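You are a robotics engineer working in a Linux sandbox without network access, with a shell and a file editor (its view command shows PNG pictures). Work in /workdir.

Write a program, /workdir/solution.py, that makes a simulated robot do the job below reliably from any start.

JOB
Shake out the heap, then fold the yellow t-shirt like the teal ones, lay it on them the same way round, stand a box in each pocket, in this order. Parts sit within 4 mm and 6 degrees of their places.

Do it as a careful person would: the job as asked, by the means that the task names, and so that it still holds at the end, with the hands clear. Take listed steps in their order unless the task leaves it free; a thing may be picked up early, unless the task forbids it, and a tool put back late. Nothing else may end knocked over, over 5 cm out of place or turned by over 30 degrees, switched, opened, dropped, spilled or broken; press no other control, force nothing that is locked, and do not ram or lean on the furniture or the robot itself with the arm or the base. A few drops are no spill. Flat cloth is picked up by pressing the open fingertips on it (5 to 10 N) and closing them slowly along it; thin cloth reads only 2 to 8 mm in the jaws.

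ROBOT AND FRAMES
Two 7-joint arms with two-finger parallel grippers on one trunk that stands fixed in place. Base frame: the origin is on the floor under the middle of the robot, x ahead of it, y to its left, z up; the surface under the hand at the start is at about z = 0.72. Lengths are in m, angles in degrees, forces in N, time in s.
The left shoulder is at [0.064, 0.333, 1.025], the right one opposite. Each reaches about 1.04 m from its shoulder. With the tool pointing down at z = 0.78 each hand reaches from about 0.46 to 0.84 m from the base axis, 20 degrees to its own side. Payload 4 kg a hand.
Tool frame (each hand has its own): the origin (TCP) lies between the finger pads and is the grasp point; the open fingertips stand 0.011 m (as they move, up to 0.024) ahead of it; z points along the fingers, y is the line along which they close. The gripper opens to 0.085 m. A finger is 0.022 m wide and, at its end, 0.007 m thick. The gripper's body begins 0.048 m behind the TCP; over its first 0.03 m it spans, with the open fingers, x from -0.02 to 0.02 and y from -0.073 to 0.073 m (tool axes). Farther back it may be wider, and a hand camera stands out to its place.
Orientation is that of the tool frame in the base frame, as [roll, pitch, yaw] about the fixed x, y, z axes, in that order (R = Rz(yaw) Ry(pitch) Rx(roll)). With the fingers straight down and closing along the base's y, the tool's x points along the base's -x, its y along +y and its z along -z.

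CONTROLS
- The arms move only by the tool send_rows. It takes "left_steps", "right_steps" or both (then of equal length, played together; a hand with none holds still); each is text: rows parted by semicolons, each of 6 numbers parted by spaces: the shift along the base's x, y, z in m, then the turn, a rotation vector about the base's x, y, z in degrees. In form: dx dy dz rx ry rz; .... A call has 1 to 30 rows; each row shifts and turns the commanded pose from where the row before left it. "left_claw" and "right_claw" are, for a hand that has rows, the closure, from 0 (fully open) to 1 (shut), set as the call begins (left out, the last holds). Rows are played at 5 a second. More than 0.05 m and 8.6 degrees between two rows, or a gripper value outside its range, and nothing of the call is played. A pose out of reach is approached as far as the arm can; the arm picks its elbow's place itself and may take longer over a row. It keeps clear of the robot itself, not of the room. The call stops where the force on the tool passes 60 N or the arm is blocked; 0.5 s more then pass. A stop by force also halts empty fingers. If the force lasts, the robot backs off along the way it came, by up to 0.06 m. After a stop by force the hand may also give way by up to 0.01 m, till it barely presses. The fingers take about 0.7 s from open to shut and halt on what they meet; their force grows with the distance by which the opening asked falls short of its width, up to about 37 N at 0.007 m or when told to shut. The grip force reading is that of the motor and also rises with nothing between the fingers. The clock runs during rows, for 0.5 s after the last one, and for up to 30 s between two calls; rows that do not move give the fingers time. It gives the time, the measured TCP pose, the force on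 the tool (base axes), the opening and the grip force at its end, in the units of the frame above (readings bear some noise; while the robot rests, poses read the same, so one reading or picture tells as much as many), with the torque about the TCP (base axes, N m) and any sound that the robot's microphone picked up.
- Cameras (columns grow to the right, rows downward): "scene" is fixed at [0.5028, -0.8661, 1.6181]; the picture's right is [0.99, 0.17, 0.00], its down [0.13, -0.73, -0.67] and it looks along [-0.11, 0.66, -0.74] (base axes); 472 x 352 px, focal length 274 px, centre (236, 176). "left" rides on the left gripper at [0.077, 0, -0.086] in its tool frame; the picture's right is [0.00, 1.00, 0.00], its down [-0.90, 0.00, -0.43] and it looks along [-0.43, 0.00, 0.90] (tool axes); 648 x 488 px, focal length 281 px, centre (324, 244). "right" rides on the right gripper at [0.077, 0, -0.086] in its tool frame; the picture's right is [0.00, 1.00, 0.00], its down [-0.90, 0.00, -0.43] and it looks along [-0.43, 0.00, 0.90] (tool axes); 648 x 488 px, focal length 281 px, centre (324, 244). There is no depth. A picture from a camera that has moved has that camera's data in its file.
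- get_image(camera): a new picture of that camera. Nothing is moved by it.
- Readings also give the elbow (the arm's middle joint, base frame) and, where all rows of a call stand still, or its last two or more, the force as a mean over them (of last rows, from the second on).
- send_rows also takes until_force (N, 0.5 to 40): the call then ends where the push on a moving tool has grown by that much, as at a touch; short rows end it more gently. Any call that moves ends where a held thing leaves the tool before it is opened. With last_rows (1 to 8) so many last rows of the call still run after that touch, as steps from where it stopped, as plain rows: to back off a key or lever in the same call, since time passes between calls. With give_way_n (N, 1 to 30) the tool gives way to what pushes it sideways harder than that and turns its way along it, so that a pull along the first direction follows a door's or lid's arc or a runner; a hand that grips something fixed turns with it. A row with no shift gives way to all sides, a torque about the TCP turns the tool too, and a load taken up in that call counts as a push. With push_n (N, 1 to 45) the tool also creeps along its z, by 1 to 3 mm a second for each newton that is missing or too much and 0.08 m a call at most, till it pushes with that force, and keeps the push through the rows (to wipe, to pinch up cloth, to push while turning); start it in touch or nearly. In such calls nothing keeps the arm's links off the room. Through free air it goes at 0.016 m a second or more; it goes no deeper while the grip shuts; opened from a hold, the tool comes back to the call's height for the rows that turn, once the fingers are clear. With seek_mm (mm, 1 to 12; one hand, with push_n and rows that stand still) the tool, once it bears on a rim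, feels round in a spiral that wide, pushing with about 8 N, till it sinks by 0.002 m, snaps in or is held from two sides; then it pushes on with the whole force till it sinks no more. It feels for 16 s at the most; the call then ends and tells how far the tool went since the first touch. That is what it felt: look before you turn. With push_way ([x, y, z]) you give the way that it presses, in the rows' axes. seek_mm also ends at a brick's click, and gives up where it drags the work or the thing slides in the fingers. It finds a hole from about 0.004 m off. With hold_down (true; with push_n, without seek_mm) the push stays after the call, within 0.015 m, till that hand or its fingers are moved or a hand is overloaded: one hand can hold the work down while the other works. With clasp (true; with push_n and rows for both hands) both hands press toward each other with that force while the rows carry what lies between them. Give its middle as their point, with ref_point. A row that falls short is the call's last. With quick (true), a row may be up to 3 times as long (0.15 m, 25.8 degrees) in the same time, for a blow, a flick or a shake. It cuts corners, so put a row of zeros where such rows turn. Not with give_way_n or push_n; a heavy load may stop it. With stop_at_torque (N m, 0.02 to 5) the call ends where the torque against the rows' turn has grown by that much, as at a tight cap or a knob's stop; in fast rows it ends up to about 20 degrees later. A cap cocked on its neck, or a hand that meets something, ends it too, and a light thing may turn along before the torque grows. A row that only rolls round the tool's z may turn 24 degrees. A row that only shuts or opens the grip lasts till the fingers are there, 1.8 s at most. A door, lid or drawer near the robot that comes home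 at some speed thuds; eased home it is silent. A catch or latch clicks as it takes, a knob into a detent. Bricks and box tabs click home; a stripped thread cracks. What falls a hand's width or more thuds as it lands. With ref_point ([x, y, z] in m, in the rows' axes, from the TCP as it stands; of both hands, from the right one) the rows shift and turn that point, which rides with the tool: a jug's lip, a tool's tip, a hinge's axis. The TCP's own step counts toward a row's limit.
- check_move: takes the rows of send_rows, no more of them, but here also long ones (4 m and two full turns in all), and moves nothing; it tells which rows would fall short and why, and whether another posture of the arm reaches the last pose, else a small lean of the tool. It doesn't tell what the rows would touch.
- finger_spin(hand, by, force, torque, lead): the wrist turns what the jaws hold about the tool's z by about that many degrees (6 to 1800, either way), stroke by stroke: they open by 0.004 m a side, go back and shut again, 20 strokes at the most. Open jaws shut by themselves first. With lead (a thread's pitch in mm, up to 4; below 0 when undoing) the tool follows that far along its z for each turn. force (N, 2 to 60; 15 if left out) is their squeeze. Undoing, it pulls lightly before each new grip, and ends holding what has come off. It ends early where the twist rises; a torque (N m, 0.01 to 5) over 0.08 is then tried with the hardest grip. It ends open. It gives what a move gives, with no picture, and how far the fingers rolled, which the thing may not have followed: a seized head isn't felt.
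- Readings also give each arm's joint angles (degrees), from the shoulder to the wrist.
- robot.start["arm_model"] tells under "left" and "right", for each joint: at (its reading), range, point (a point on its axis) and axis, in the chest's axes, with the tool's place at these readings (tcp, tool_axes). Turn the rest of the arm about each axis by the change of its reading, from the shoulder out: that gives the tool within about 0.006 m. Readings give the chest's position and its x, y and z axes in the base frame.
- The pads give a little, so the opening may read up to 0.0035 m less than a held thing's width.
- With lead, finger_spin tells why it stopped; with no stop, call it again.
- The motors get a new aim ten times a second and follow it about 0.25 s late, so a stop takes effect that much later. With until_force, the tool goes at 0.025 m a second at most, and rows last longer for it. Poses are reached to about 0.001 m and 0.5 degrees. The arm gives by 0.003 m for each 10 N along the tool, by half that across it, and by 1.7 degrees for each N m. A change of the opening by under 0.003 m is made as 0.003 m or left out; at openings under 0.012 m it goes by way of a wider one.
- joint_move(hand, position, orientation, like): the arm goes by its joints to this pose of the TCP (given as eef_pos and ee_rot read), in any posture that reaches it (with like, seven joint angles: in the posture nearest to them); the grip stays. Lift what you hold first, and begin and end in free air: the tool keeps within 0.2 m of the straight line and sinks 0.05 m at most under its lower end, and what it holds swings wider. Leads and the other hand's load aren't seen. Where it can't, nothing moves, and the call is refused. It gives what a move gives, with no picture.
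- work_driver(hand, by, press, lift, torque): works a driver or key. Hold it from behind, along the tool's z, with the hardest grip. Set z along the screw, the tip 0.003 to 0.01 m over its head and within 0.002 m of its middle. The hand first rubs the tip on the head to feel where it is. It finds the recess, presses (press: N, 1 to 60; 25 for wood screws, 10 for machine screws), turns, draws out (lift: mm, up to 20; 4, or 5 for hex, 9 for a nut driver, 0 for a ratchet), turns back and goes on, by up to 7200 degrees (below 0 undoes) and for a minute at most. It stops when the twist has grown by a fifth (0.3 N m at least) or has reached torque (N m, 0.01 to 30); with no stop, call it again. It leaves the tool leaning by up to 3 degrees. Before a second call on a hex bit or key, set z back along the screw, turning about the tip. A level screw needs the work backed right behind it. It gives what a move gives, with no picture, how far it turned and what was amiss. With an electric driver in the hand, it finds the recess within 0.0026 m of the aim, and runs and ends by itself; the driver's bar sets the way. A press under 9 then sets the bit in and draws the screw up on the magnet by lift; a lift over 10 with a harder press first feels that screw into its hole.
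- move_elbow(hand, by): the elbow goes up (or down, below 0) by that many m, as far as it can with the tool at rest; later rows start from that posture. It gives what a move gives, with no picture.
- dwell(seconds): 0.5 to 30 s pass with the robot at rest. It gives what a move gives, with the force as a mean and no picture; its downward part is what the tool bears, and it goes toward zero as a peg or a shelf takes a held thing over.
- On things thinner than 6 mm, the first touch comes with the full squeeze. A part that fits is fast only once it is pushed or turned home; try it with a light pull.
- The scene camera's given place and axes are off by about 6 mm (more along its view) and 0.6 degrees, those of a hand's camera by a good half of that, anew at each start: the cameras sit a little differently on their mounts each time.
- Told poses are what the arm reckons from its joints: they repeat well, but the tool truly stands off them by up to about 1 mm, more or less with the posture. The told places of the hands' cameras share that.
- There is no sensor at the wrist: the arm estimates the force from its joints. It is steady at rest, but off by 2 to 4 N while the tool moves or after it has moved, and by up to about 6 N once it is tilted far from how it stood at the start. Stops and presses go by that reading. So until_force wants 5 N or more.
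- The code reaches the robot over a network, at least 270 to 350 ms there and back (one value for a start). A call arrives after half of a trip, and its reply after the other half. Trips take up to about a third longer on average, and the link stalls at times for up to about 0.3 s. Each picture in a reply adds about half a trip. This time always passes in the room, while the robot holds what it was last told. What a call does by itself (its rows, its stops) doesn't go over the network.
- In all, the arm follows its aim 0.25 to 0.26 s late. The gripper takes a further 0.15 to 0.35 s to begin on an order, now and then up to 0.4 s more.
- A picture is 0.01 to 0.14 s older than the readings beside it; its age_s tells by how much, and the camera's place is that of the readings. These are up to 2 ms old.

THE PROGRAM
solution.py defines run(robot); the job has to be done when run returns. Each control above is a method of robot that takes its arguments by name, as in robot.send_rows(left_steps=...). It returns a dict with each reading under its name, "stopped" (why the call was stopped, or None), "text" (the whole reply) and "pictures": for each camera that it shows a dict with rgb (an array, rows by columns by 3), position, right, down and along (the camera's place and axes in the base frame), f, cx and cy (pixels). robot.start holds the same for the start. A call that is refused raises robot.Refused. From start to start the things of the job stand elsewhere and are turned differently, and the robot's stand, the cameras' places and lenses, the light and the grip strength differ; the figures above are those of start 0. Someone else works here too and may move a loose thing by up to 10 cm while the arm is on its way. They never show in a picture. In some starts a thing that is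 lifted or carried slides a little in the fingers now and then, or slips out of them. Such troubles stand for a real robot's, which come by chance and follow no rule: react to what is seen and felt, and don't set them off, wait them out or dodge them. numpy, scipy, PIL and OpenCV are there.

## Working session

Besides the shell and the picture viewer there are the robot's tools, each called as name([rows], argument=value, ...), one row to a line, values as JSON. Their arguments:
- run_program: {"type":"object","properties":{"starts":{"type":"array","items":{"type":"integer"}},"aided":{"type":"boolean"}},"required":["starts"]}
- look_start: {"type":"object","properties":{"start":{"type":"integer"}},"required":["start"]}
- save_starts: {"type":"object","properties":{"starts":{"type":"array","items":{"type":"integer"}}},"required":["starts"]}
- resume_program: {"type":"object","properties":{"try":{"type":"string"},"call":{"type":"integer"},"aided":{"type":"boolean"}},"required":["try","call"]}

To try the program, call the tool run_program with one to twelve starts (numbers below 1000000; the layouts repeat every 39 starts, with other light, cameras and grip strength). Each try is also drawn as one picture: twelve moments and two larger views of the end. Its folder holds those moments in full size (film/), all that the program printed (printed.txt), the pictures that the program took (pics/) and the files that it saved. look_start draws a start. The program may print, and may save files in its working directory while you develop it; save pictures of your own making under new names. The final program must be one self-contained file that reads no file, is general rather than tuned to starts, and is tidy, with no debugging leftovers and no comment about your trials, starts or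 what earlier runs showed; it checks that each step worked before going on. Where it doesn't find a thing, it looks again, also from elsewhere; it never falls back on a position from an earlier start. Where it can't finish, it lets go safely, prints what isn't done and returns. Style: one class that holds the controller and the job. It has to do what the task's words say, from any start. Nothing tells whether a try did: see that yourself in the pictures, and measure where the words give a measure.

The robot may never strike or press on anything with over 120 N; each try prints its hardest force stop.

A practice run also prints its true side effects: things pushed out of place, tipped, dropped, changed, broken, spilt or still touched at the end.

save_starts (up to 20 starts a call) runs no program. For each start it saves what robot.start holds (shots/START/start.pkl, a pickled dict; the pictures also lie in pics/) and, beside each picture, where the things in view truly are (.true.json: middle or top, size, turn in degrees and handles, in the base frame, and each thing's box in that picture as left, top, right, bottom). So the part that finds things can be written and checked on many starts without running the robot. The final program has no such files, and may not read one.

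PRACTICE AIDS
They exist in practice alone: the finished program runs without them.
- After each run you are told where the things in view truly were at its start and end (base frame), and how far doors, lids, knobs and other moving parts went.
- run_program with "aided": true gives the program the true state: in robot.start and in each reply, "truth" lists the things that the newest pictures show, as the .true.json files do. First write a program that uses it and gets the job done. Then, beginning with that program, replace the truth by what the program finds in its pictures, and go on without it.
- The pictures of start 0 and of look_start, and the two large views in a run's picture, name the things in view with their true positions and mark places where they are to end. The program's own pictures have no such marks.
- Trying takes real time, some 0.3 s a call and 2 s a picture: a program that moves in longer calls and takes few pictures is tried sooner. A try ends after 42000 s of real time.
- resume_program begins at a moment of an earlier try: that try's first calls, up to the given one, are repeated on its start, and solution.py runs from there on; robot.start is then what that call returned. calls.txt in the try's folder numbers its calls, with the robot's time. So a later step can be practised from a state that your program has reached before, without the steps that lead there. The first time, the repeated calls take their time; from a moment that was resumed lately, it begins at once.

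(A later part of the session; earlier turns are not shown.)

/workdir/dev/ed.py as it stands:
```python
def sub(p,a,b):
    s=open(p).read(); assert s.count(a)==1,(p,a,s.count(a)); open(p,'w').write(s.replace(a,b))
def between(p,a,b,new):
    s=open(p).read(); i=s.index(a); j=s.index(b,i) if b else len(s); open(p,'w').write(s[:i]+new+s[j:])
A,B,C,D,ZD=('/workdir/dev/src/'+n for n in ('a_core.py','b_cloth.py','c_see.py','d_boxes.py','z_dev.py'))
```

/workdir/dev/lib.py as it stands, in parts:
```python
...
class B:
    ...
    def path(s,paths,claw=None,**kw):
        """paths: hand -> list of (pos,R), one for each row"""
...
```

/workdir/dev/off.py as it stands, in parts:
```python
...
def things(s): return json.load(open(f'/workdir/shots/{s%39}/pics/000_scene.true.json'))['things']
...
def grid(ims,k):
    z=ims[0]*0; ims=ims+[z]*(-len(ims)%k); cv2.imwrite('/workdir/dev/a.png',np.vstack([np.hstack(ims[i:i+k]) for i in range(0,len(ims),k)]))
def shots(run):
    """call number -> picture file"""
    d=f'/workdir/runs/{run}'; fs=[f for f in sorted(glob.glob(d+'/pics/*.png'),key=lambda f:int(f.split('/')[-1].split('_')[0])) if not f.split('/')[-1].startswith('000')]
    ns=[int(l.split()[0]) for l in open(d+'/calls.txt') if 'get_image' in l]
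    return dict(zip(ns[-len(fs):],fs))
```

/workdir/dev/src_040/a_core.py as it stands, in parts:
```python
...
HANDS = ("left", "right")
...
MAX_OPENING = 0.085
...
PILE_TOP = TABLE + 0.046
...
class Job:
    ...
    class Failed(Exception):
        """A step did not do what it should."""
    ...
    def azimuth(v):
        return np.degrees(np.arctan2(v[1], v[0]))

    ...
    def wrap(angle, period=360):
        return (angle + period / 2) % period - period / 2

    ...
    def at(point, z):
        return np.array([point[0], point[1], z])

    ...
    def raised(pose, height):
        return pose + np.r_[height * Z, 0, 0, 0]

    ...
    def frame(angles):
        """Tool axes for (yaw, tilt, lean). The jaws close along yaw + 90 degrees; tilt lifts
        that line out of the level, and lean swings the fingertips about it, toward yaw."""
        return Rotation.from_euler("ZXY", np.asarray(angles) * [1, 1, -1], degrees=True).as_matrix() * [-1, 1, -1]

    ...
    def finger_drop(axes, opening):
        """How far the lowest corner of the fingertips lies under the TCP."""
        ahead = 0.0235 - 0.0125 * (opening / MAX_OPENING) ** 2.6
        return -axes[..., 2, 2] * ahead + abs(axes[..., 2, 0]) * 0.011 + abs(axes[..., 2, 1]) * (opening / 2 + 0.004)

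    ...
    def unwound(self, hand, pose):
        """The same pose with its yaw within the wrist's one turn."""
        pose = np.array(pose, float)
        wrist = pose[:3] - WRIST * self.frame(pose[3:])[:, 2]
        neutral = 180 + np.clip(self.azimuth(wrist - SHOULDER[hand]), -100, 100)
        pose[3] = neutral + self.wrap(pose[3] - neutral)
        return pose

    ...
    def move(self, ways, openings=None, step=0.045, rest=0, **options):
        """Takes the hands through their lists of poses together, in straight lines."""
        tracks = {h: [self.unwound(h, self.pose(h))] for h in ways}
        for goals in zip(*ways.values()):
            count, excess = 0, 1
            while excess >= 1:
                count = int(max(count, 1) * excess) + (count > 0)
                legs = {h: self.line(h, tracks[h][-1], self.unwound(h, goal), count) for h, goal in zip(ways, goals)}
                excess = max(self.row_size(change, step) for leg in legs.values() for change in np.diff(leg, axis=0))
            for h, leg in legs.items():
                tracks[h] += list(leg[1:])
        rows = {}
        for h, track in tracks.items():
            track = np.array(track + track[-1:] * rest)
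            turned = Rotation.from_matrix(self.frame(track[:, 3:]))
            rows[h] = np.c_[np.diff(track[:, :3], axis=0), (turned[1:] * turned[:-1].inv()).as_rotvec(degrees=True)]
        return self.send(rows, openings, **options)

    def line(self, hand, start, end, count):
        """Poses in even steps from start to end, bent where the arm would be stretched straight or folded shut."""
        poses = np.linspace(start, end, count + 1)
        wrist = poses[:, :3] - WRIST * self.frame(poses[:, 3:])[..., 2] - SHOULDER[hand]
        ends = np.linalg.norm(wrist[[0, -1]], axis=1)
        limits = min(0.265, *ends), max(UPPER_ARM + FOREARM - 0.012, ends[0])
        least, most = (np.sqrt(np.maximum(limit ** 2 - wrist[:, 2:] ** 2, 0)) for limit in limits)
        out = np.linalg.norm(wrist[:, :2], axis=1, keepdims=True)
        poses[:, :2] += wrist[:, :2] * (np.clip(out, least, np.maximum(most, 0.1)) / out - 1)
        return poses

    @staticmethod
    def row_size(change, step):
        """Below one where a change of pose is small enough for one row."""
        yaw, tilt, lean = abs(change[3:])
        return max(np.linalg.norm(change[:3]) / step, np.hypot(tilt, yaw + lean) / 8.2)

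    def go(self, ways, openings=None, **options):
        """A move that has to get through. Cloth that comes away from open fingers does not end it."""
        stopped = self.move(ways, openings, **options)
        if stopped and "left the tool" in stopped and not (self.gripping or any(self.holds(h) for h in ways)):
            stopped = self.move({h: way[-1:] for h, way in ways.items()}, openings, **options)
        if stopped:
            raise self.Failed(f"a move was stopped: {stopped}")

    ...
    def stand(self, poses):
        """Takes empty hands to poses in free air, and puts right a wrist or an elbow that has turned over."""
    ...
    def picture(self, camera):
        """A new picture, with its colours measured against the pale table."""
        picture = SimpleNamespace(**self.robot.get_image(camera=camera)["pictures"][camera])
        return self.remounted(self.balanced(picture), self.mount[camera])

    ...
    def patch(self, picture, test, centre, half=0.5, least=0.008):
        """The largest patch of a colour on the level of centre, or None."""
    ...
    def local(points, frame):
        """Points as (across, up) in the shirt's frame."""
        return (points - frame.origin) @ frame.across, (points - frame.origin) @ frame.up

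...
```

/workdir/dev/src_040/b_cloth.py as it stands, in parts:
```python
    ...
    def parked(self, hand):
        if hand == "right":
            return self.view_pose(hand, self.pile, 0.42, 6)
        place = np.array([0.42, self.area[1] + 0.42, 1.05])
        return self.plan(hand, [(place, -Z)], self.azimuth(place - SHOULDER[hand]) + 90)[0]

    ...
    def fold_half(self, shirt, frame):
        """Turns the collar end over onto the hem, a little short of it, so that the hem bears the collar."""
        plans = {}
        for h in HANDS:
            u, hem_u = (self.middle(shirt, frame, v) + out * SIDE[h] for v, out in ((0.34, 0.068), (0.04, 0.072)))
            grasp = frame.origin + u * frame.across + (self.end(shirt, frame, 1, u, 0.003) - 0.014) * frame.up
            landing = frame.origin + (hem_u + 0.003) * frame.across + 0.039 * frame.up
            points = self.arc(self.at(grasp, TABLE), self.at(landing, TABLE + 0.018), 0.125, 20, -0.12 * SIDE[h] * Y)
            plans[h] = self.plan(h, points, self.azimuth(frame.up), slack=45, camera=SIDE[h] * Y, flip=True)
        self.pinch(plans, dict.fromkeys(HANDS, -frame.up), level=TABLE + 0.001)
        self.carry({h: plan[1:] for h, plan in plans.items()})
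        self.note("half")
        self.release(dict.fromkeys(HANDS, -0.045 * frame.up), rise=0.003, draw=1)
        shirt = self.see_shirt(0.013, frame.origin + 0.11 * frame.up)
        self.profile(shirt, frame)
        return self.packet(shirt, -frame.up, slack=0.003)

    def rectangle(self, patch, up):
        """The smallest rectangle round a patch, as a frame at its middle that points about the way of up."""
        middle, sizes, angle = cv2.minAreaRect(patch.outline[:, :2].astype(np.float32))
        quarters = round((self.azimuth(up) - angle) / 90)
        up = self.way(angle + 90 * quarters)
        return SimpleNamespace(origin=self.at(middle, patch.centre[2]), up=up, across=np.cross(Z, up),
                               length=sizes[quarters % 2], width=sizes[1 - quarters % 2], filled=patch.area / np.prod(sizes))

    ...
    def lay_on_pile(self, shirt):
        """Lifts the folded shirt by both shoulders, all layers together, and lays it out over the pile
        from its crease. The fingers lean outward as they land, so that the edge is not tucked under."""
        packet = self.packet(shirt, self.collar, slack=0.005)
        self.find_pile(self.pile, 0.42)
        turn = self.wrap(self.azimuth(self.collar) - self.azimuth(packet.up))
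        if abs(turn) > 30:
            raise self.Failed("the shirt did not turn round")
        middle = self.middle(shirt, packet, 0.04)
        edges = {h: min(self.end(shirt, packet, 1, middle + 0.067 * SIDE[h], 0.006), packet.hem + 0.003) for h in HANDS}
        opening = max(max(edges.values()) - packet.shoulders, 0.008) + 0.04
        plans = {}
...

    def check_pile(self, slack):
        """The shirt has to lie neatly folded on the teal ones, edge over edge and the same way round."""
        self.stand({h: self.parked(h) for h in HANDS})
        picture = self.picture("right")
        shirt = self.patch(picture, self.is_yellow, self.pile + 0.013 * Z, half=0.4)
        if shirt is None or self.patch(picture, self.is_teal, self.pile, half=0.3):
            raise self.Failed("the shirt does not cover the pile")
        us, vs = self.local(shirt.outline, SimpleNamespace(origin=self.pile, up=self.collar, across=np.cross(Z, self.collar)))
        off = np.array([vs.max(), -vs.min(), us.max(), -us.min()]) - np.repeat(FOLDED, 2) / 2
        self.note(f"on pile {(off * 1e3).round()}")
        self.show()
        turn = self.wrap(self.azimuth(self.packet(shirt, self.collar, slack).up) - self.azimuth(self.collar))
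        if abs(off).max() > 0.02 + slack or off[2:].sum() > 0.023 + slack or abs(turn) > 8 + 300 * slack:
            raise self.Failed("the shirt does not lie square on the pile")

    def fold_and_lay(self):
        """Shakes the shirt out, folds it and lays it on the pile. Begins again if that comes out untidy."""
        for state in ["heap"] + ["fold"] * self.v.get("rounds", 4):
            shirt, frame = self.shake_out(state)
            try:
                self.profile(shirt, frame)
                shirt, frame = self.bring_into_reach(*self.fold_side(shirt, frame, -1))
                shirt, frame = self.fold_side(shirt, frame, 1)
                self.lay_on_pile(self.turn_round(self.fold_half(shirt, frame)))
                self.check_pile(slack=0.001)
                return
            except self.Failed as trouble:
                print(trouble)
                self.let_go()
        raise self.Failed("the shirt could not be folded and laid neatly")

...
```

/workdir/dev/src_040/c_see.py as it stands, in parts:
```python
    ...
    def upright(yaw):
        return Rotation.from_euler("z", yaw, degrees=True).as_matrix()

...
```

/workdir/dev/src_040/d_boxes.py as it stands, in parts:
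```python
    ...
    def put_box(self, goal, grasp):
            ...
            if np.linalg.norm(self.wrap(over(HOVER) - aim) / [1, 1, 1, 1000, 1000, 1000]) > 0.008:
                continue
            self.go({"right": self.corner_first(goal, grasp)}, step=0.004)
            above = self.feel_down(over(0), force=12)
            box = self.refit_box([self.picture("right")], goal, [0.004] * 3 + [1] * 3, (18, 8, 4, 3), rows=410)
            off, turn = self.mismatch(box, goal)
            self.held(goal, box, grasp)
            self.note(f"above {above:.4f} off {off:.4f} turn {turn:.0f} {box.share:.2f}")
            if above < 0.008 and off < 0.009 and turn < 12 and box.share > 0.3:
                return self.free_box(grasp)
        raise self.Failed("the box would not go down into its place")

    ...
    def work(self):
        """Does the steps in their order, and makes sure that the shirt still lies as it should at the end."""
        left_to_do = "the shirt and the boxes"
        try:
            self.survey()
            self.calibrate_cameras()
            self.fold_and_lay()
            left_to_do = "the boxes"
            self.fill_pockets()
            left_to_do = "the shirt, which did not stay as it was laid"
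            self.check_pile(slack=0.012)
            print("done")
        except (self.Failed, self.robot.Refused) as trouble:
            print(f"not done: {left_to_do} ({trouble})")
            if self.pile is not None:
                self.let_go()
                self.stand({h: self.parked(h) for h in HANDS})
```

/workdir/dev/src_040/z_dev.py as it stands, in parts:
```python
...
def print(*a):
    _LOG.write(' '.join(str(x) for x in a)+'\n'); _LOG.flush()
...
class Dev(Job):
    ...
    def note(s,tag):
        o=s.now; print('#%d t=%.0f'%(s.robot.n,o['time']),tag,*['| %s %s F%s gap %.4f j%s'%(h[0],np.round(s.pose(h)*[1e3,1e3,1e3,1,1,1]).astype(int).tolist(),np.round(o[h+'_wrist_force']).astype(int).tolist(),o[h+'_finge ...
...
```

```bash
cd /workdir/runs; for s in 163 176 159 160; do echo == $s; grep -n -A14 "spin" 040_start$s/log.txt | cut -c1-260 | grep -v "badge" | head -16; done
```

```text
== 163
53:#96 t=263 spin [-2.6, -0.5, 6.8]
54-  #98 !! [] stopped in row 3 (left hand): the held thing left the tool; the commanded pose is now the  [35, 38, -10, 93, 8, 50, 73] [23, 20, 45, 78, -15, 86, 21]
55-  #101 pic left open 0.26 top 0.757 mid [0.42, -0.002, 0.734] size [0.174 0.203] neck [0.521, 0.005, 0.725]
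57-#101 t=275 packet [ 0.428 -0.005  0.733] 4 L=0.213 W=0.186 filled=0.91 u=0.004 d=0.040 room=0.005 out=0.013
58-  #103 pic right open 0.26 top 0.757 mid [0.42, -0.002, 0.734] size [0.174 0.203] neck [0.521, 0.005, 0.725]
59-#103 t=277 pile [ 0.515 -0.382  0.766] 2.6 0.213 0.175
60-#104 t=282 press | l [501, 69, 748, -85, 0, 6] F[0, 2, 8] gap 0.0491 j[19, -33, -94, 38] | r [508, -69, 748, 95, 0, 6] F[0, 0, 10] gap 0.0491 j[45, -56, -69, 53]
61-#106 t=286 pinched | l [500, 70, 756, -85, 0, 6] F[-1, 1, 0] gap 0.0073 j[20, -33, -95, 39] | r [508, -69, 757, 94, 0, 6] F[0, 0, 2] gap 0.0073 j[46, -55, -70, 54]
62-#109 t=297 laid | l [560, -310, 804, -88, 21, 12] F[-1, -2, 0] gap 0.0073 j[30, -21, -140, 55] | r [564, -451, 804, 93, -18, 6] F[-1, 0, 4] gap 0.0068 j[43, -68, -8, 45]
63-  #113 pic right open 0.26 top 0.801 mid [0.54, -0.39, 0.779] size [0.178 0.196] neck [0.635, -0.371, 0.764] [[0.647, -0.465, 0.747], [0.623, -0.289, 0.764], [0.429, -0.315, 0.779], [0.461, -0.49, 0.778]]
64-#113 t=306 on pile [ 25. -28.   1.  17.]
65-  #115 pic left open 0.26 top 0.801 mid [0.54, -0.39, 0.779] size [0.178 0.196] neck [0.635, -0.371, 0.764] [[0.647, -0.465, 0.747], [0.623, -0.289, 0.764], [0.429, -0.315, 0.779], [0.461, -0.49, 0.778]]
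67-#116 t=320 packet [ 0.545 -0.391  0.779] 11 L=0.213 W=0.191 filled=0.90 u=0.000 d=0.043 room=-0.001 out=0.011
== 176
55:#98 t=294 spin [-1.2, -0.5, 9.1]
56-  #100 !! [] stopped in row 3 (left hand): the held thing left the tool; the commanded pose is now the  [28, 32, -6, 104, 4, 43, 86] [6, 15, -10, 81, 4, 81, -16]
57-  #103 pic left open 0.27 top 0.761 mid [0.423, 0.095, 0.733] size [0.186 0.196] neck [0.528, 0.106, 0.73]
59-#103 t=306 packet [0.43  0.097 0.733] 2 L=0.208 W=0.190 filled=0.93 u=-0.009 d=0.042 room=-0.001 out=0.007
60-  #105 pic right open 0.27 top 0.761 mid [0.423, 0.095, 0.733] size [0.186 0.196] neck [0.528, 0.106, 0.73]
61-#105 t=308 pile [ 0.515 -0.227  0.766] 0.9 0.214 0.177
62-#106 t=313 press | l [503, 171, 748, -88, 0, 6] F[0, -1, 8] gap 0.0488 j[23, -39, -74, 37] | r [509, 33, 749, 92, 0, 6] F[-2, -2, 7] gap 0.0485 j[5, -13, -114, 42]
63-#108 t=321 pinched | l [502, 172, 756, -88, 0, 6] F[-1, 0, 1] gap 0.0070 j[24, -38, -74, 38] | r [509, 33, 757, 92, 0, 6] F[0, 0, 1] gap 0.0070 j[5, -13, -114, 43]
64-#111 t=331 laid | l [563, -159, 803, -89, 18, 6] F[0, 0, 2] gap 0.0067 j[32, -24, -124, 44] | r [566, -298, 803, 91, -18, 6] F[-1, -1, 3] gap 0.0067 j[3, -33, -57, 15]
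65-  #115 pic right open 0.26 top 0.797 mid [0.567, -0.193, 0.773] size [0.185 0.177] neck [0.658, -0.203, 0.743] [[0.679, -0.12, 0.752], [0.495, -0.097, 0.761], [0.454, -0.269, 0.78], [0.66, -0.281, 0.782]]
66-the shirt does not cover the pile
67-not done: the shirt and the boxes (the shirt could not be folded and laid neatly)
68-#118 t=346 end
69-real 1798966839.0481076
== 159
50:#91 t=263 spin [0.5, 1.0, 10.4]
51-  #93 !! [] stopped in row 3 (left hand): the held thing left the tool; the commanded pose is now the  [0, 53, -63, 96, 52, 65, 42] [-10, 18, -24, 79, 9, 78, -14]
52-  #96 pic left open 0.25 top 0.757 mid [0.44, 0.055, 0.733] size [0.174 0.211] neck [0.536, 0.074, 0.734]
54-#96 t=275 packet [0.449 0.054 0.733] 4 L=0.204 W=0.182 filled=0.93 u=-0.008 d=0.031 room=0.000 out=0.006
55-  #98 pic right open 0.25 top 0.757 mid [0.44, 0.055, 0.733] size [0.174 0.211] neck [0.536, 0.074, 0.734]
56-#98 t=276 pile [ 0.565 -0.278  0.766] 0.9 0.213 0.175
57-#99 t=282 press | l [524, 132, 748, -86, 0, 6] F[-1, 0, 8] gap 0.0488 j[-18, 14, -126, 34] | r [526, -7, 749, 93, 0, 6] F[0, -1, 8] gap 0.0488 j[-5, -1, -117, 41]
58-#101 t=290 pinched | l [524, 132, 757, -86, 0, 6] F[0, 0, 0] gap 0.0050 j[-18, 14, -125, 36] | r [525, -8, 758, 93, 0, 6] F[0, -1, 0] gap 0.0076 j[-5, -2, -117, 42]
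59-#104 t=300 laid | l [618, -210, 803, -89, 18, 6] F[-1, 0, 4] gap 0.0050 j[-13, 25, -148, 57] | r [613, -348, 804, 91, -18, 6] F[0, 0, 3] gap 0.0073 j[-4, -18, -66, 21]
60-  #108 pic right open 0.26 top 0.799 mid [0.557, -0.282, 0.778] size [0.174 0.21 ] neck [0.651, -0.27, 0.773] [[0.664, -0.362, 0.775], [0.665, -0.188, 0.772], [0.455, -0.201, 0.774], [0.467, -0.379, 0.784]]
61-#108 t=309 on pile [-13.  -5.  -7.   6.]
62-  #110 pic left open 0.26 top 0.799 mid [0.557, -0.282, 0.778] size [0.174 0.21 ] neck [0.651, -0.27, 0.773] [[0.664, -0.362, 0.775], [0.665, -0.188, 0.772], [0.455, -0.201, 0.774], [0.467, -0.379, 0.784]]
64-#111 t=323 packet [ 0.563 -0.283  0.779] 4 L=0.208 W=0.179 filled=0.96 u=-0.005 d=0.038 room=-0.004 out=0.005
== 160
51:#92 t=254 spin [-1.3, -1.1, 9.4]
52-  #94 !! [] stopped in row 3 (left hand): the held thing left the tool; the commanded pose is now the  [26, 34, -6, 102, 4, 45, 86] [8, 18, -7, 78, 4, 78, -15]
53-  #97 pic left open 0.26 top 0.757 mid [0.439, 0.096, 0.733] size [0.19  0.203] neck [0.542, 0.114, 0.727]
55-#97 t=266 packet [0.446 0.094 0.733] 4 L=0.207 W=0.185 filled=0.94 u=0.001 d=0.031 room=0.001 out=0.008
56-  #99 pic right open 0.26 top 0.757 mid [0.439, 0.096, 0.733] size [0.19  0.203] neck [0.542, 0.114, 0.727]
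57-#99 t=268 pile [ 0.566 -0.228  0.766] 0.6 0.213 0.176
58-#100 t=273 press | l [517, 169, 749, -86, 0, 6] F[-1, 1, 8] gap 0.0487 j[25, -40, -77, 38] | r [526, 32, 748, 94, 0, 6] F[0, -2, 7] gap 0.0487 j[6, -15, -110, 45]
59-#102 t=280 pinched | l [516, 169, 758, -85, 0, 6] F[-1, -1, 1] gap 0.0072 j[25, -39, -77, 39] | r [526, 32, 758, 95, 0, 6] F[0, -1, -1] gap 0.0072 j[7, -15, -110, 46]
60-#105 t=291 laid | l [613, -161, 805, -89, 18, 6] F[-2, -1, 3] gap 0.0067 j[33, -27, -120, 50] | r [614, -299, 804, 91, -18, 6] F[-3, -1, 1] gap 0.0067 j[6, -29, -62, 21]
61-  #109 pic right open 0.26 top 0.804 mid [0.557, -0.229, 0.779] size [0.189 0.202] neck [0.658, -0.215, 0.773] [[0.656, -0.322, 0.775], [0.661, -0.133, 0.776], [0.459, -0.143, 0.783], [0.47, -0.318, 0.788]]
62-#109 t=299 on pile [-5. -6.  0.  1.]
63-  #111 pic left open 0.26 top 0.804 mid [0.557, -0.229, 0.779] size [0.189 0.202] neck [0.658, -0.215, 0.773] [[0.656, -0.322, 0.775], [0.661, -0.133, 0.776], [0.459, -0.143, 0.783], [0.47, -0.318, 0.788]]
65-#112 t=312 packet [ 0.566 -0.228  0.779] 0 L=0.212 W=0.188 filled=0.92 u=-0.005 d=0.045 room=-0.002 out=0.010
```

```bash
cd /workdir/dev; cat > t30.py <<'E'
from off import *
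S=shots('040_start187'); ks=[k for k in S if 238<k<285]; print(ks)
ims=[]
for k in ks[:20]:
    im=cv2.resize(cv2.imread(S[k]),(324,244)); cv2.putText(im,str(k),(5,20),0,.7,(255,0,255),2); ims.append(im)
grid(ims,5)
E
python3 t30.py; sed -n '/^242 /,/^262 /p' ../runs/040_start187/calls.txt | cut -c1-100; sed -n 60,97p ../runs/040_start187/log.txt | grep -E "^box|pockets|sits|#[0-9]+ !!|^the" | cut -c1-220;  sed -n '108,$p' ../runs/040_start187/log.txt | grep -E "^box|pockets|sits|#[0-9]+ !!|^the|above" | cut -c1-220
```

```text
[240, 242, 244, 246, 248, 250, 253, 257]
242 594.2 s get_image
243 597.1 s send_rows
244 597.4 s get_image
245 600.2 s send_rows
246 600.5 s get_image
247 604.1 s send_rows
248 604.4 s get_image
249 606.8 s send_rows
250 607.1 s get_image
251 612.6 s send_rows
252 615.3 s joint_move
253 615.7 s get_image
254 623.1 s send_rows
255 626.0 s send_rows
256 632.1 s joint_move
257 632.4 s get_image
258 639.6 s send_rows
259 646.4 s send_rows
260 653.3 s send_rows
261 660.1 s send_rows
262 666.9 s send_rows
#117 t=324 pockets [-0.0007 -0.0001  0.0002  0.0201] 0.72
box [ 0.237 -0.558  0.755] tilt 1 share 0.88 err [ 0.3 -0.5 -1.7] yaw 0 truetilt 0 cost 10 1 0.048 [238, -557, 781, -96, -2, 7] [304, -341, 779, 180, 0, 6]
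#153 t=392 pockets [0.0008 0.0001 0.0002 0.0296] 0.89
#153 t=392 sits 1 [1.1] 0.1 0.79
box [ 0.346 -0.547  0.756] tilt 0 share 0.94 err [ 0.7 -0.6 -1.4] yaw 0 truetilt 0 cost 11 0 0.048 [347, -550, 781, 110, 0, 18] [251, -300, 779, 180, 0, 18]
#190 t=464 pockets [-0.0008 -0.0001  0.0005  0.0589] 0.72
#190 t=464 sits 0 [1.0] 0.2 0.86
#190 t=464 sits 1 [1.7] 2.1 0.71
box [ 0.416 -0.622  0.756] tilt 0 share 0.96 err [ 0.4 -0.8 -1.1] yaw 0 truetilt 0 cost 15 3 0.034 [416, -622, 782, -162, 1, 0] [303, -421, 780, -90, 0, 0]
#242 t=594 pockets [ 0.0013  0.0003 -0.0004 -0.0227] 0.70
box [ 0.562 -0.554  0.755] tilt 0 share 0.87 err [ 0.7 -0.1 -2. ] yaw 0 truetilt 0 cost 24 4 0.034 [562, -552, 781, -103, 0, 12] [247, -463, 779, 90, 0, 12]
#377 t=1299 above 0.0015 off 0.0014 turn 1 0.71 | r [248, -464, 780, 90, 0, 16] F[0, -1, 5] gap 0.0328 j[35, -48, 11, 38]
#383 t=1314 pockets [-1.100e-03 -1.000e-04 -3.000e-04 -1.189e-01] 0.74
#383 t=1314 sits 0 [0.9] 0.3 0.90
#383 t=1314 sits 1 [1.5] 3.4 0.86
#383 t=1314 sits 3 [1.2] 0.3 0.78
#383 t=1314 sits 4 [1.1] 0.2 0.94
box [ 0.573 -0.622  0.756] tilt 1 share 0.93 err [ 0.2 -0.2 -1.5] yaw 0 truetilt 0 cost 18 2 0.048 [574, -620, 781, -104, -1, 12] [249, -380, 779, 180, 0, 12]
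#423 t=1399 above 0.0003 off 0.0046 turn 12 0.52 | r [252, -381, 780, 180, -1, 16] F[1, 0, 0] gap 0.0468 j[26, -21, 36, 30]
#428 t=1408 above 0.0006 off 0.0050 turn 14 0.43 | r [252, -381, 780, 179, -1, 15] F[0, -1, 2] gap 0.0468 j[26, -21, 35, 29]
#433 t=1416 above 0.0000 off 0.0050 turn 14 0.52 | r [252, -381, 780, 179, 0, 15] F[1, -2, 0] gap 0.0468 j[25, -20, 35, 28]
#438 t=1425 above 0.0004 off 0.0011 turn 1 0.71 | r [252, -381, 780, 179, 0, 14] F[1, -1, 2] gap 0.0468 j[25, -20, 34, 28]
#445 t=1445 pockets [-0.0002  0.0001 -0.     -0.0073] 0.65
#445 t=1445 sits 0 [1.4] 0.1 0.88
#445 t=1445 sits 1 [2.3] 0.1 0.76
#445 t=1445 sits 2 [1.9] 1.6 0.84
#445 t=1445 sits 3 [1.9] 1.1 0.74
#445 t=1445 sits 4 [1.6] 0.1 0.95
#474 t=1537 pockets [ 5.000e-04 -2.000e-04  1.000e-04 -1.456e-01] 0.74
#474 t=1537 sits 0 [1.5] 0.3 0.86
#474 t=1537 sits 1 [2.1] 0.4 0.85
#474 t=1537 sits 2 [2.0] 0.5 0.94
#474 t=1537 sits 3 [2.1] 1.1 0.79
#474 t=1537 sits 4 [2.1] 0.4 0.84
```

View /workdir/dev/a.png

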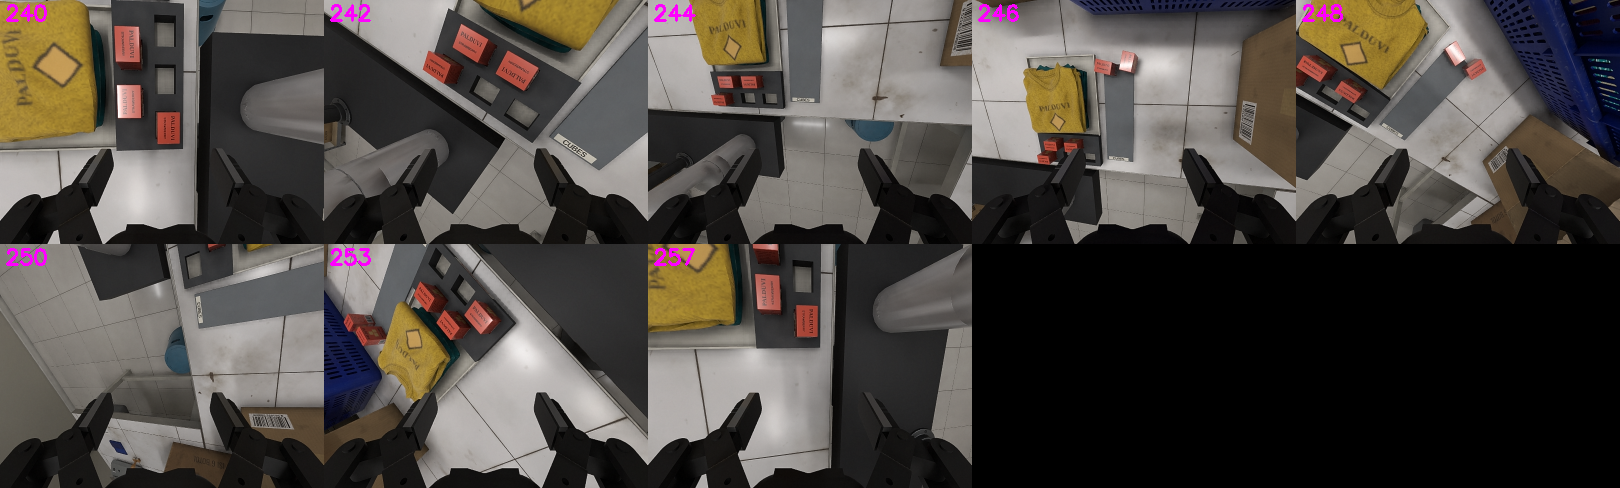

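```bash
cd /workdir; cat runs/*/log.txt | grep " sits " | sed -E 's/.*sits [0-9] \[([0-9.]+)\] ([0-9.]+) ([0-9.]+).*/\3/' | awk '{h[int($1*20)/20]++} END{for(k in h) print k,h[k]}' | sort -n | tr '\n' ';'; cd dev; cat > t30.py <<'E'
from off import *
ims=[]
for r,ks in (('040_start163',(101,113,115)),('040_start176',(103,115))):
    S=shots(r)
    for k in ks:
        im=cv2.imread(S[k])[:340,84:564]; im=im.copy(); cv2.putText(im,r[-3:]+' '+str(k),(5,20),0,.7,(255,0,255),2); ims.append(im)
grid(ims,3)
E
python3 t30.py; ls ../runs/040_start176/film; tail -12 ../runs/040_start176/calls.txt
```

```text
0 472;0.65 2;0.7 6;0.75 29;0.8 33;0.85 53;0.9 61;0.95 191;1 794;00_0s.png
01_22s.png
02_46s.png
03_65s.png
04_91s.png
05_114s.png
06_146s.png
07_180s.png
08_212s.png
09_255s.png
10_308s.png
11_346s.png
107 319.3 s send_rows
108 320.6 s send_rows
109 326.0 s send_rows
110 328.9 s send_rows
111 330.8 s send_rows
112 332.3 s send_rows
113 334.6 s send_rows
114 339.9 s send_rows
115 340.3 s get_image
116 343.0 s send_rows
117 344.6 s send_rows
118 345.7 s send_rows
```

View /workdir/dev/a.png

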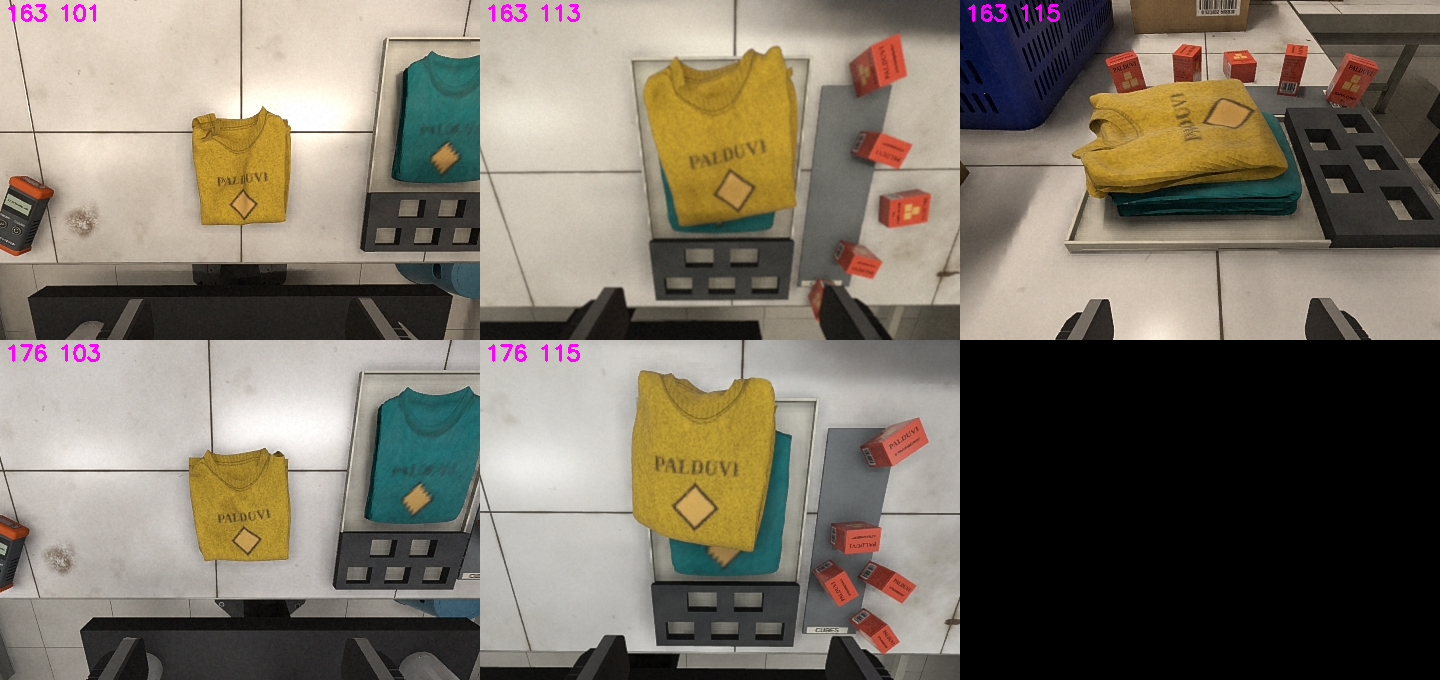

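```bash
cd /workdir/dev; cat > e41.py <<'E'
from ed import *
between(A,'            count, excess = 0, 1\n','        rows = {}\n','''            legs = {h: self.line(h, tracks[h][-1], self.unwound(h, goal)) for h, goal in zip(ways, goals)}
            run = np.r_[0, np.cumsum(np.max([self.row_sizes(leg, step) for leg in legs.values()], axis=0) + 1e-9)]
            ticks = np.linspace(0, run[-1], int(run[-1]) + 2)[1:]
            for h, leg in legs.items():
                tracks[h] += list(np.transpose([np.interp(ticks, run, column) for column in leg.T]))
''')
sub(A,'''    def line(self, hand, start, end, count):
        """Poses in even steps from start to end, bent where the arm would be stretched straight or folded shut."""
        poses = np.linspace(start, end, count + 1)
''','''    def line(self, hand, start, end):
        """Poses in fine steps from start to end, bent where the arm would be stretched straight or folded shut."""
        poses = np.linspace(start, end, 400)
''')
between(A,'    def row_size(change, step):','    def go(self','''    def row_sizes(poses, step):
        """The share of a row that each step between the poses takes."""
        changes = abs(np.diff(poses, axis=0))
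        yaw, tilt, lean = changes[:, 3:].T
        return np.maximum(np.linalg.norm(changes[:, :3], axis=1) / step, np.hypot(tilt, yaw + lean) / 8.2)

''')
sub(B,'self.packet(shirt, -frame.up, slack=0.003)','self.packet(shirt, -frame.up, slack=0.007)')
sub(B,'self.packet(shirt, self.collar, slack=0.005)','self.packet(shirt, self.collar, slack=0.007)')
between(B,'    def check_pile(self, slack):','        us, vs = self.local(shirt.outline, SimpleNamespace(origin=self.pile','''    def see_laid(self):
        """The shirt on the pile, seen with both hands clear of it."""
        self.stand({h: self.parked(h) for h in HANDS})
        shirt = self.patch(self.picture("right"), self.is_yellow, self.pile + 0.013 * Z, half=0.4)
        if shirt is None or np.linalg.norm(shirt.centre - self.pile) > 0.1:
            raise self.Failed("the shirt does not lie on the pile")
        return shirt

    def square_up(self):
        """Where the laid shirt lies off the pile's edges, presses the open fingertips lightly on it, on the
        side to which it has to go, and slides it into place. Returns it as it then lies."""
        for _ in range(3):
            shirt = self.see_laid()
            packet = self.rectangle(shirt, self.collar)
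            shift = self.at(self.pile - packet.origin, 0)
            turn = self.wrap(self.azimuth(self.collar) - self.azimuth(packet.up))
            self.note(f"square {(shift * 1e3).round()} {turn:.1f} L={packet.length:.3f} W={packet.width:.3f} filled={packet.filled:.2f}")
            if abs(shift).max() < 0.008 and abs(turn) < 4.5 or packet.filled < 0.82:
                return shirt
            lead, yaw = 0.035 * shift / max(np.linalg.norm(shift), 0.01), self.azimuth(self.collar) + 180
            ends = [(packet.origin + lead, yaw - turn), (self.pile + self.upright(turn) @ lead, yaw)]
            height = PILE_TOP + self.v["h"] + self.finger_drop(self.frame([0, 0, 0]), MAX_OPENING)
            start, end = (np.r_[place[:2], height, yaw, 0, 0] for place, yaw in ends)
            self.go({"right": [self.raised(start, 0.06)]})
            self.go({"right": [start]}, step=0.015, rest=2)
            self.note(f"pressed {self.now['right_wrist_force']}")
            self.go({"right": [end]}, step=0.01, rest=1)
            self.note(f"slid {self.now['right_wrist_force']}")
            self.go({"right": [self.raised(end, 0.07)]}, step=0.025)
        return self.see_laid()

    def check_pile(self, shirt, slack):
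        """The shirt has to lie neatly folded on the teal ones, edge over edge and the same way round."""
        if self.patch(shirt.picture, self.is_teal, self.pile, half=0.3):
            raise self.Failed("the shirt does not cover the pile")
''')
sub(B,'self.check_pile(slack=0.001)','self.check_pile(self.square_up(), slack=0.001)')
sub(D,'self.check_pile(slack=0.012)','self.check_pile(self.see_laid(), slack=0.012)')
sub(D,'if above < 0.008 and off < 0.009 and turn < 12 and box.share > 0.3:','if above < 0.008 and off < 0.009 and turn < (20 if above < 0.002 else 12) and box.share > 0.3:')
E
python3 e41.py; python3 - <<'E'
import sys; sys.path.insert(0,'/workdir/dev')
from off import *
for t in things(0):
    if 'teal' in t['name'] or 'tray' in t['name']: print({k:v for k,v in t.items() if k not in('box','corners')})
E
cat /workdir/runs/0[34]*/log.txt | grep " sits " | awk '$NF<0.75' | awk '{print $5,$6,$7}' | sort | uniq -c | sort -k4 | tail -14; cat src/x6.py; cat t10.py
```

```text
{'name': 'folded teal t-shirt', 'centre': [0.517, -0.328, 0.755], 'size': [0.189, 0.229, 0.021], 'yaw': -90.0, 'tilt': 0, 'foot_top_z': [0.745, 0.766]}
{'name': 'folded teal t-shirt', 'centre': [0.52, -0.332, 0.734], 'size': [0.189, 0.229, 0.021], 'yaw': -90.0, 'tilt': 0, 'foot_top_z': [0.722, 0.746]}
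{'name': 'prize tray', 'centre': [0.46, -0.33, 0.733], 'size': [0.25, 0.39, 0.026], 'yaw': -90.0, 'tilt': 0, 'foot_top_z': [0.72, 0.746]}
      1 [2.6] 0.4 0.65
      1 [1.8] 2.0 0.69
      1 [3.5] 0.3 0.70
      1 [1.7] 2.1 0.71
      1 [1.0] 0.3 0.73
      1 [1.2] 0.4 0.73
      1 [1.9] 1.1 0.74
      1 [3.8] 2.6 0.74
def shape(J,poly,o,up):
    ac=np.cross(Z,up); P=np.array([o+u*ac+v*up for u,v in poly]); out=J.resampled(np.vstack([np.linspace(a,b,60) for a,b in zip(P,np.roll(P,-1,0))]),0.002)
    return SimpleNamespace(outline=out,points=out,centre=out.mean(0),area=abs(cv2.contourArea(np.float32(poly)))),SimpleNamespace(origin=o.copy(),up=up,across=ac)
def run(robot):
    J=Dev(Spy(robot)); J.robot.cloth=False; print('real',time.time())
    J.v={}; J.find_badge=lambda *a:[0,-.07]
    J.survey(); J.calibrate_cameras(); J.see_shirt(); J.note('views')
    J.holds=lambda h:J.gap(h)<.02; J.print_share=lambda *a:1; J.profile=lambda *a:0; J.stretch=lambda s:0; J.find_pile=lambda *a:0; J.sticking_out=lambda *a:0
    T=[(-.158,0),(.158,0),(.158,.26),(.18,.26),(.2,.33),(.131,.386),(.051,.426),(0,.415),(-.051,.426),(-.131,.386),(-.2,.33),(-.18,.26),(-.158,.26)]
    o=np.array([J.near+.01,J.area[1],.72]); S=lambda poly,o=o:shape(J,poly,o,X)
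    box=[(-.095,0),(.095,0),(.095,.215),(-.095,.215)]
    look=lambda:J.stand({'left':J.view_pose('left',J.area,.58),'right':J.parked('right')})
    Q=[]; J.see_shirt=lambda *a:(look(),Q[0])[1]
    tip=lambda p,a:SimpleNamespace(place=np.array(p),inward=J.way(a))
    def step(tag,fn,*q):
        Q[:]=q; print('--',tag)
        try: return fn()
        except J.Failed as e: print('FAILED',tag,e); J.let_go()
        finally: look()
    look()
    step('hem',lambda:J.lay_by_hem(tip(o+.16*Y,-45),tip(o-.16*Y,45)))
    for tag,o2 in (('',o),('far ',o+.035*X+.01*Y)):
        if tag: T[4]=(.24,.32); T[-3]=(-.24,.32)
        flat,f=S(T,o2); J.see_crease=lambda fr,side:(look(),(S([(np.clip(u,-.09,.082 if side>0 else 1),v) for u,v in T],fr.origin)[0],fr))[1]
        sh,f=step(tag+'side-1',lambda:J.fold_side(flat,f,-1)); sh,f=step(tag+'slide',lambda:J.bring_into_reach(sh,f)); print('shift',(f.origin-o2)[1].round(3))
        sh,f=step(tag+'side1',lambda:J.fold_side(sh,f,1)); step(tag+'half',lambda:J.fold_half(sh,f),S(box,f.origin)[0])
        step(tag+'spin',lambda:J.turn_round(J.rectangle(shape(J,box,f.origin,J.way(8 if tag else -8))[0],-X)),0)
    step('lay',lambda:J.lay_on_pile(S(box,np.array([J.near+.02,np.clip(0,J.pile[1]+.33,J.area[1]),.72]))[0]))
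    J.stand({'left':J.parked('left')})
    step('drag pile',lambda:J.hang_and_drag(tip(J.pile+[-.11,.09,0],-45)))
    step('drag sleeve',lambda:J.hang_and_drag(tip(o+[.33,-.2,0],100)))
    step('drag near',lambda:J.hang_and_drag(tip(o+[0,.09,0],-45)))
    step('sleeves',lambda:J.lay_by_sleeves(tip(o+[.33,-.2,0],100),tip(o+[.33,.2,0],-100)))
    step('diag',lambda:J.lay_by_sleeves(tip(o+[.02,.1,0],-20),tip(o+[.25,-.24,0],90)))
    step('diag hem',lambda:J.lay_by_hem(tip(o+[.04,.12,0],0),tip(o+[.24,.24,0],-100)))
    J.note('end'); print('real',time.time())
# offline air run with arm-arm clearance and shoulder angle per call
from fake import *
import builtins
xf=sys.argv[2] if len(sys.argv)>2 else 'x6.py'; lim=float(sys.argv[3]) if len(sys.argv)>3 else .16
src=''.join(open('/workdir/dev/src/'+p).read() for p in ('a_core.py','b_cloth.py','c_see.py','d_boxes.py','z_dev.py',xf)).replace("_LOG=open('log.txt','w')","_LOG=open('/tmp/log.txt','w')")
def chain(m,h,p,R):
    S=m.SHOULDER[h]; W=p-m.WRIST*R[:,2]; a=W-S; d=np.linalg.norm(a); o=a/d; up=m.Z-o*o[2]; up/=np.linalg.norm(up); d=min(d,.735)
    f=(m.UPPER_ARM**2-m.FOREARM**2+d*d)/2/d; E=S+o*f+up*np.sqrt(max(m.UPPER_ARM**2-f*f,0))
    hz=o*[1,1,0]; hz/=np.linalg.norm(hz)
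    return np.vstack([np.linspace(S,E,12),np.linspace(E,W,12),np.linspace(W,p-.06*R[:,2],12)]),np.degrees(np.arctan2((E-S)@hz,(E-S)[2]))
class F2(Fake):
    def send_rows(s,**a):
        T={}
        for h in('left','right'):
            R=Rot.from_euler('xyz',s.o[h+'_ee_rot'],degrees=True); p=np.array(s.o[h+'_eef_pos']); T[h]=[]
            n=len((a.get('left_steps') or a['right_steps']).split(';'))
            rows=np.array([[float(v) for v in r.split()] for r in a[h+'_steps'].split(';')]) if h+'_steps' in a else np.zeros((n,6))
            if 'until_force' in a: rows=rows[:2]
            for r in rows: p=p+r[:3]; R=Rot.from_rotvec(r[3:],degrees=True)*R; T[h].append(chain(s.m,h,p,R.as_matrix()))
        D=[np.linalg.norm(l[0][:,None]-r[0][None],axis=-1) for l,r in zip(T['left'],T['right'])]; k=int(np.argmin([d.min() for d in D])); i,j=np.unravel_index(D[k].argmin(),D[k].shape)
        import inspect; fn=[f.function for f in inspect.stack() if f.filename=='src' and f.function not in('send','move','go','f','<lambda>','step','run','<dictcomp>')]
        j2={h:min(t[1] for t in T[h]) for h in T if h+'_steps' in a}
        if D[k].min()<lim: s.cl.append('%s %s row %d/%d clear %.3f L%s R%s'%(s.tag,'/'.join(fn[::-1]),k+1,len(D),D[k].min(),'ufh'[i//12],'ufh'[j//12]))
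        for h in j2:
            if j2[h]<8: s.j2.append((s.tag,fn[0] if fn else '',h[0],int(j2[h])))
        return Fake.send_rows(s,**a)
for s in map(int,sys.argv[1].split(',')):
    m=types.ModuleType('m'); exec(compile(src,'src','exec'),m.__dict__); r=F2(s); r.m=m; r.cl=[]; r.j2=[]; r.J=m.Job(r); t=tray(s)
    def fp(J,*a): J.collar=m.X; J.pile=np.array([t[0]+.052,t[1],m.PILE_TOP])
    m.Job.find_pile=fp; m.Job.find_block=lambda J,p,near,yaw:np.r_[t[0]-.163,t[1],.746,-90]; m.Job.fit_edges=lambda J,p,s,m,sp,r:(sp*0,1); m.Job.picture=lambda J,c:0; m.Job.see_shirt=lambda J:0; m.Dev.note=lambda *a:0; m.Job.stand=lambda J,ps:J.move({h:[p] for h,p in ps.items()},dict.fromkeys(ps,.085))
    def pr(*a):
        if a[0]=='--': r.tag=a[1]
        elif a[0]!='real' and (a[0]!='shift' or a[1]): print(*a)
    m.print=pr; m.run(r); d={}
    for b in r.bad: d.setdefault(b[:2],[]).append(b[2:])
    print(s,t[:2],*[(k,len(v),v[len(v)//2]) for k,v in d.items()],*r.cl,sep='\n   '); print('   j2',len(r.j2),sorted(r.j2,key=lambda q:q[-1])[:4])
```

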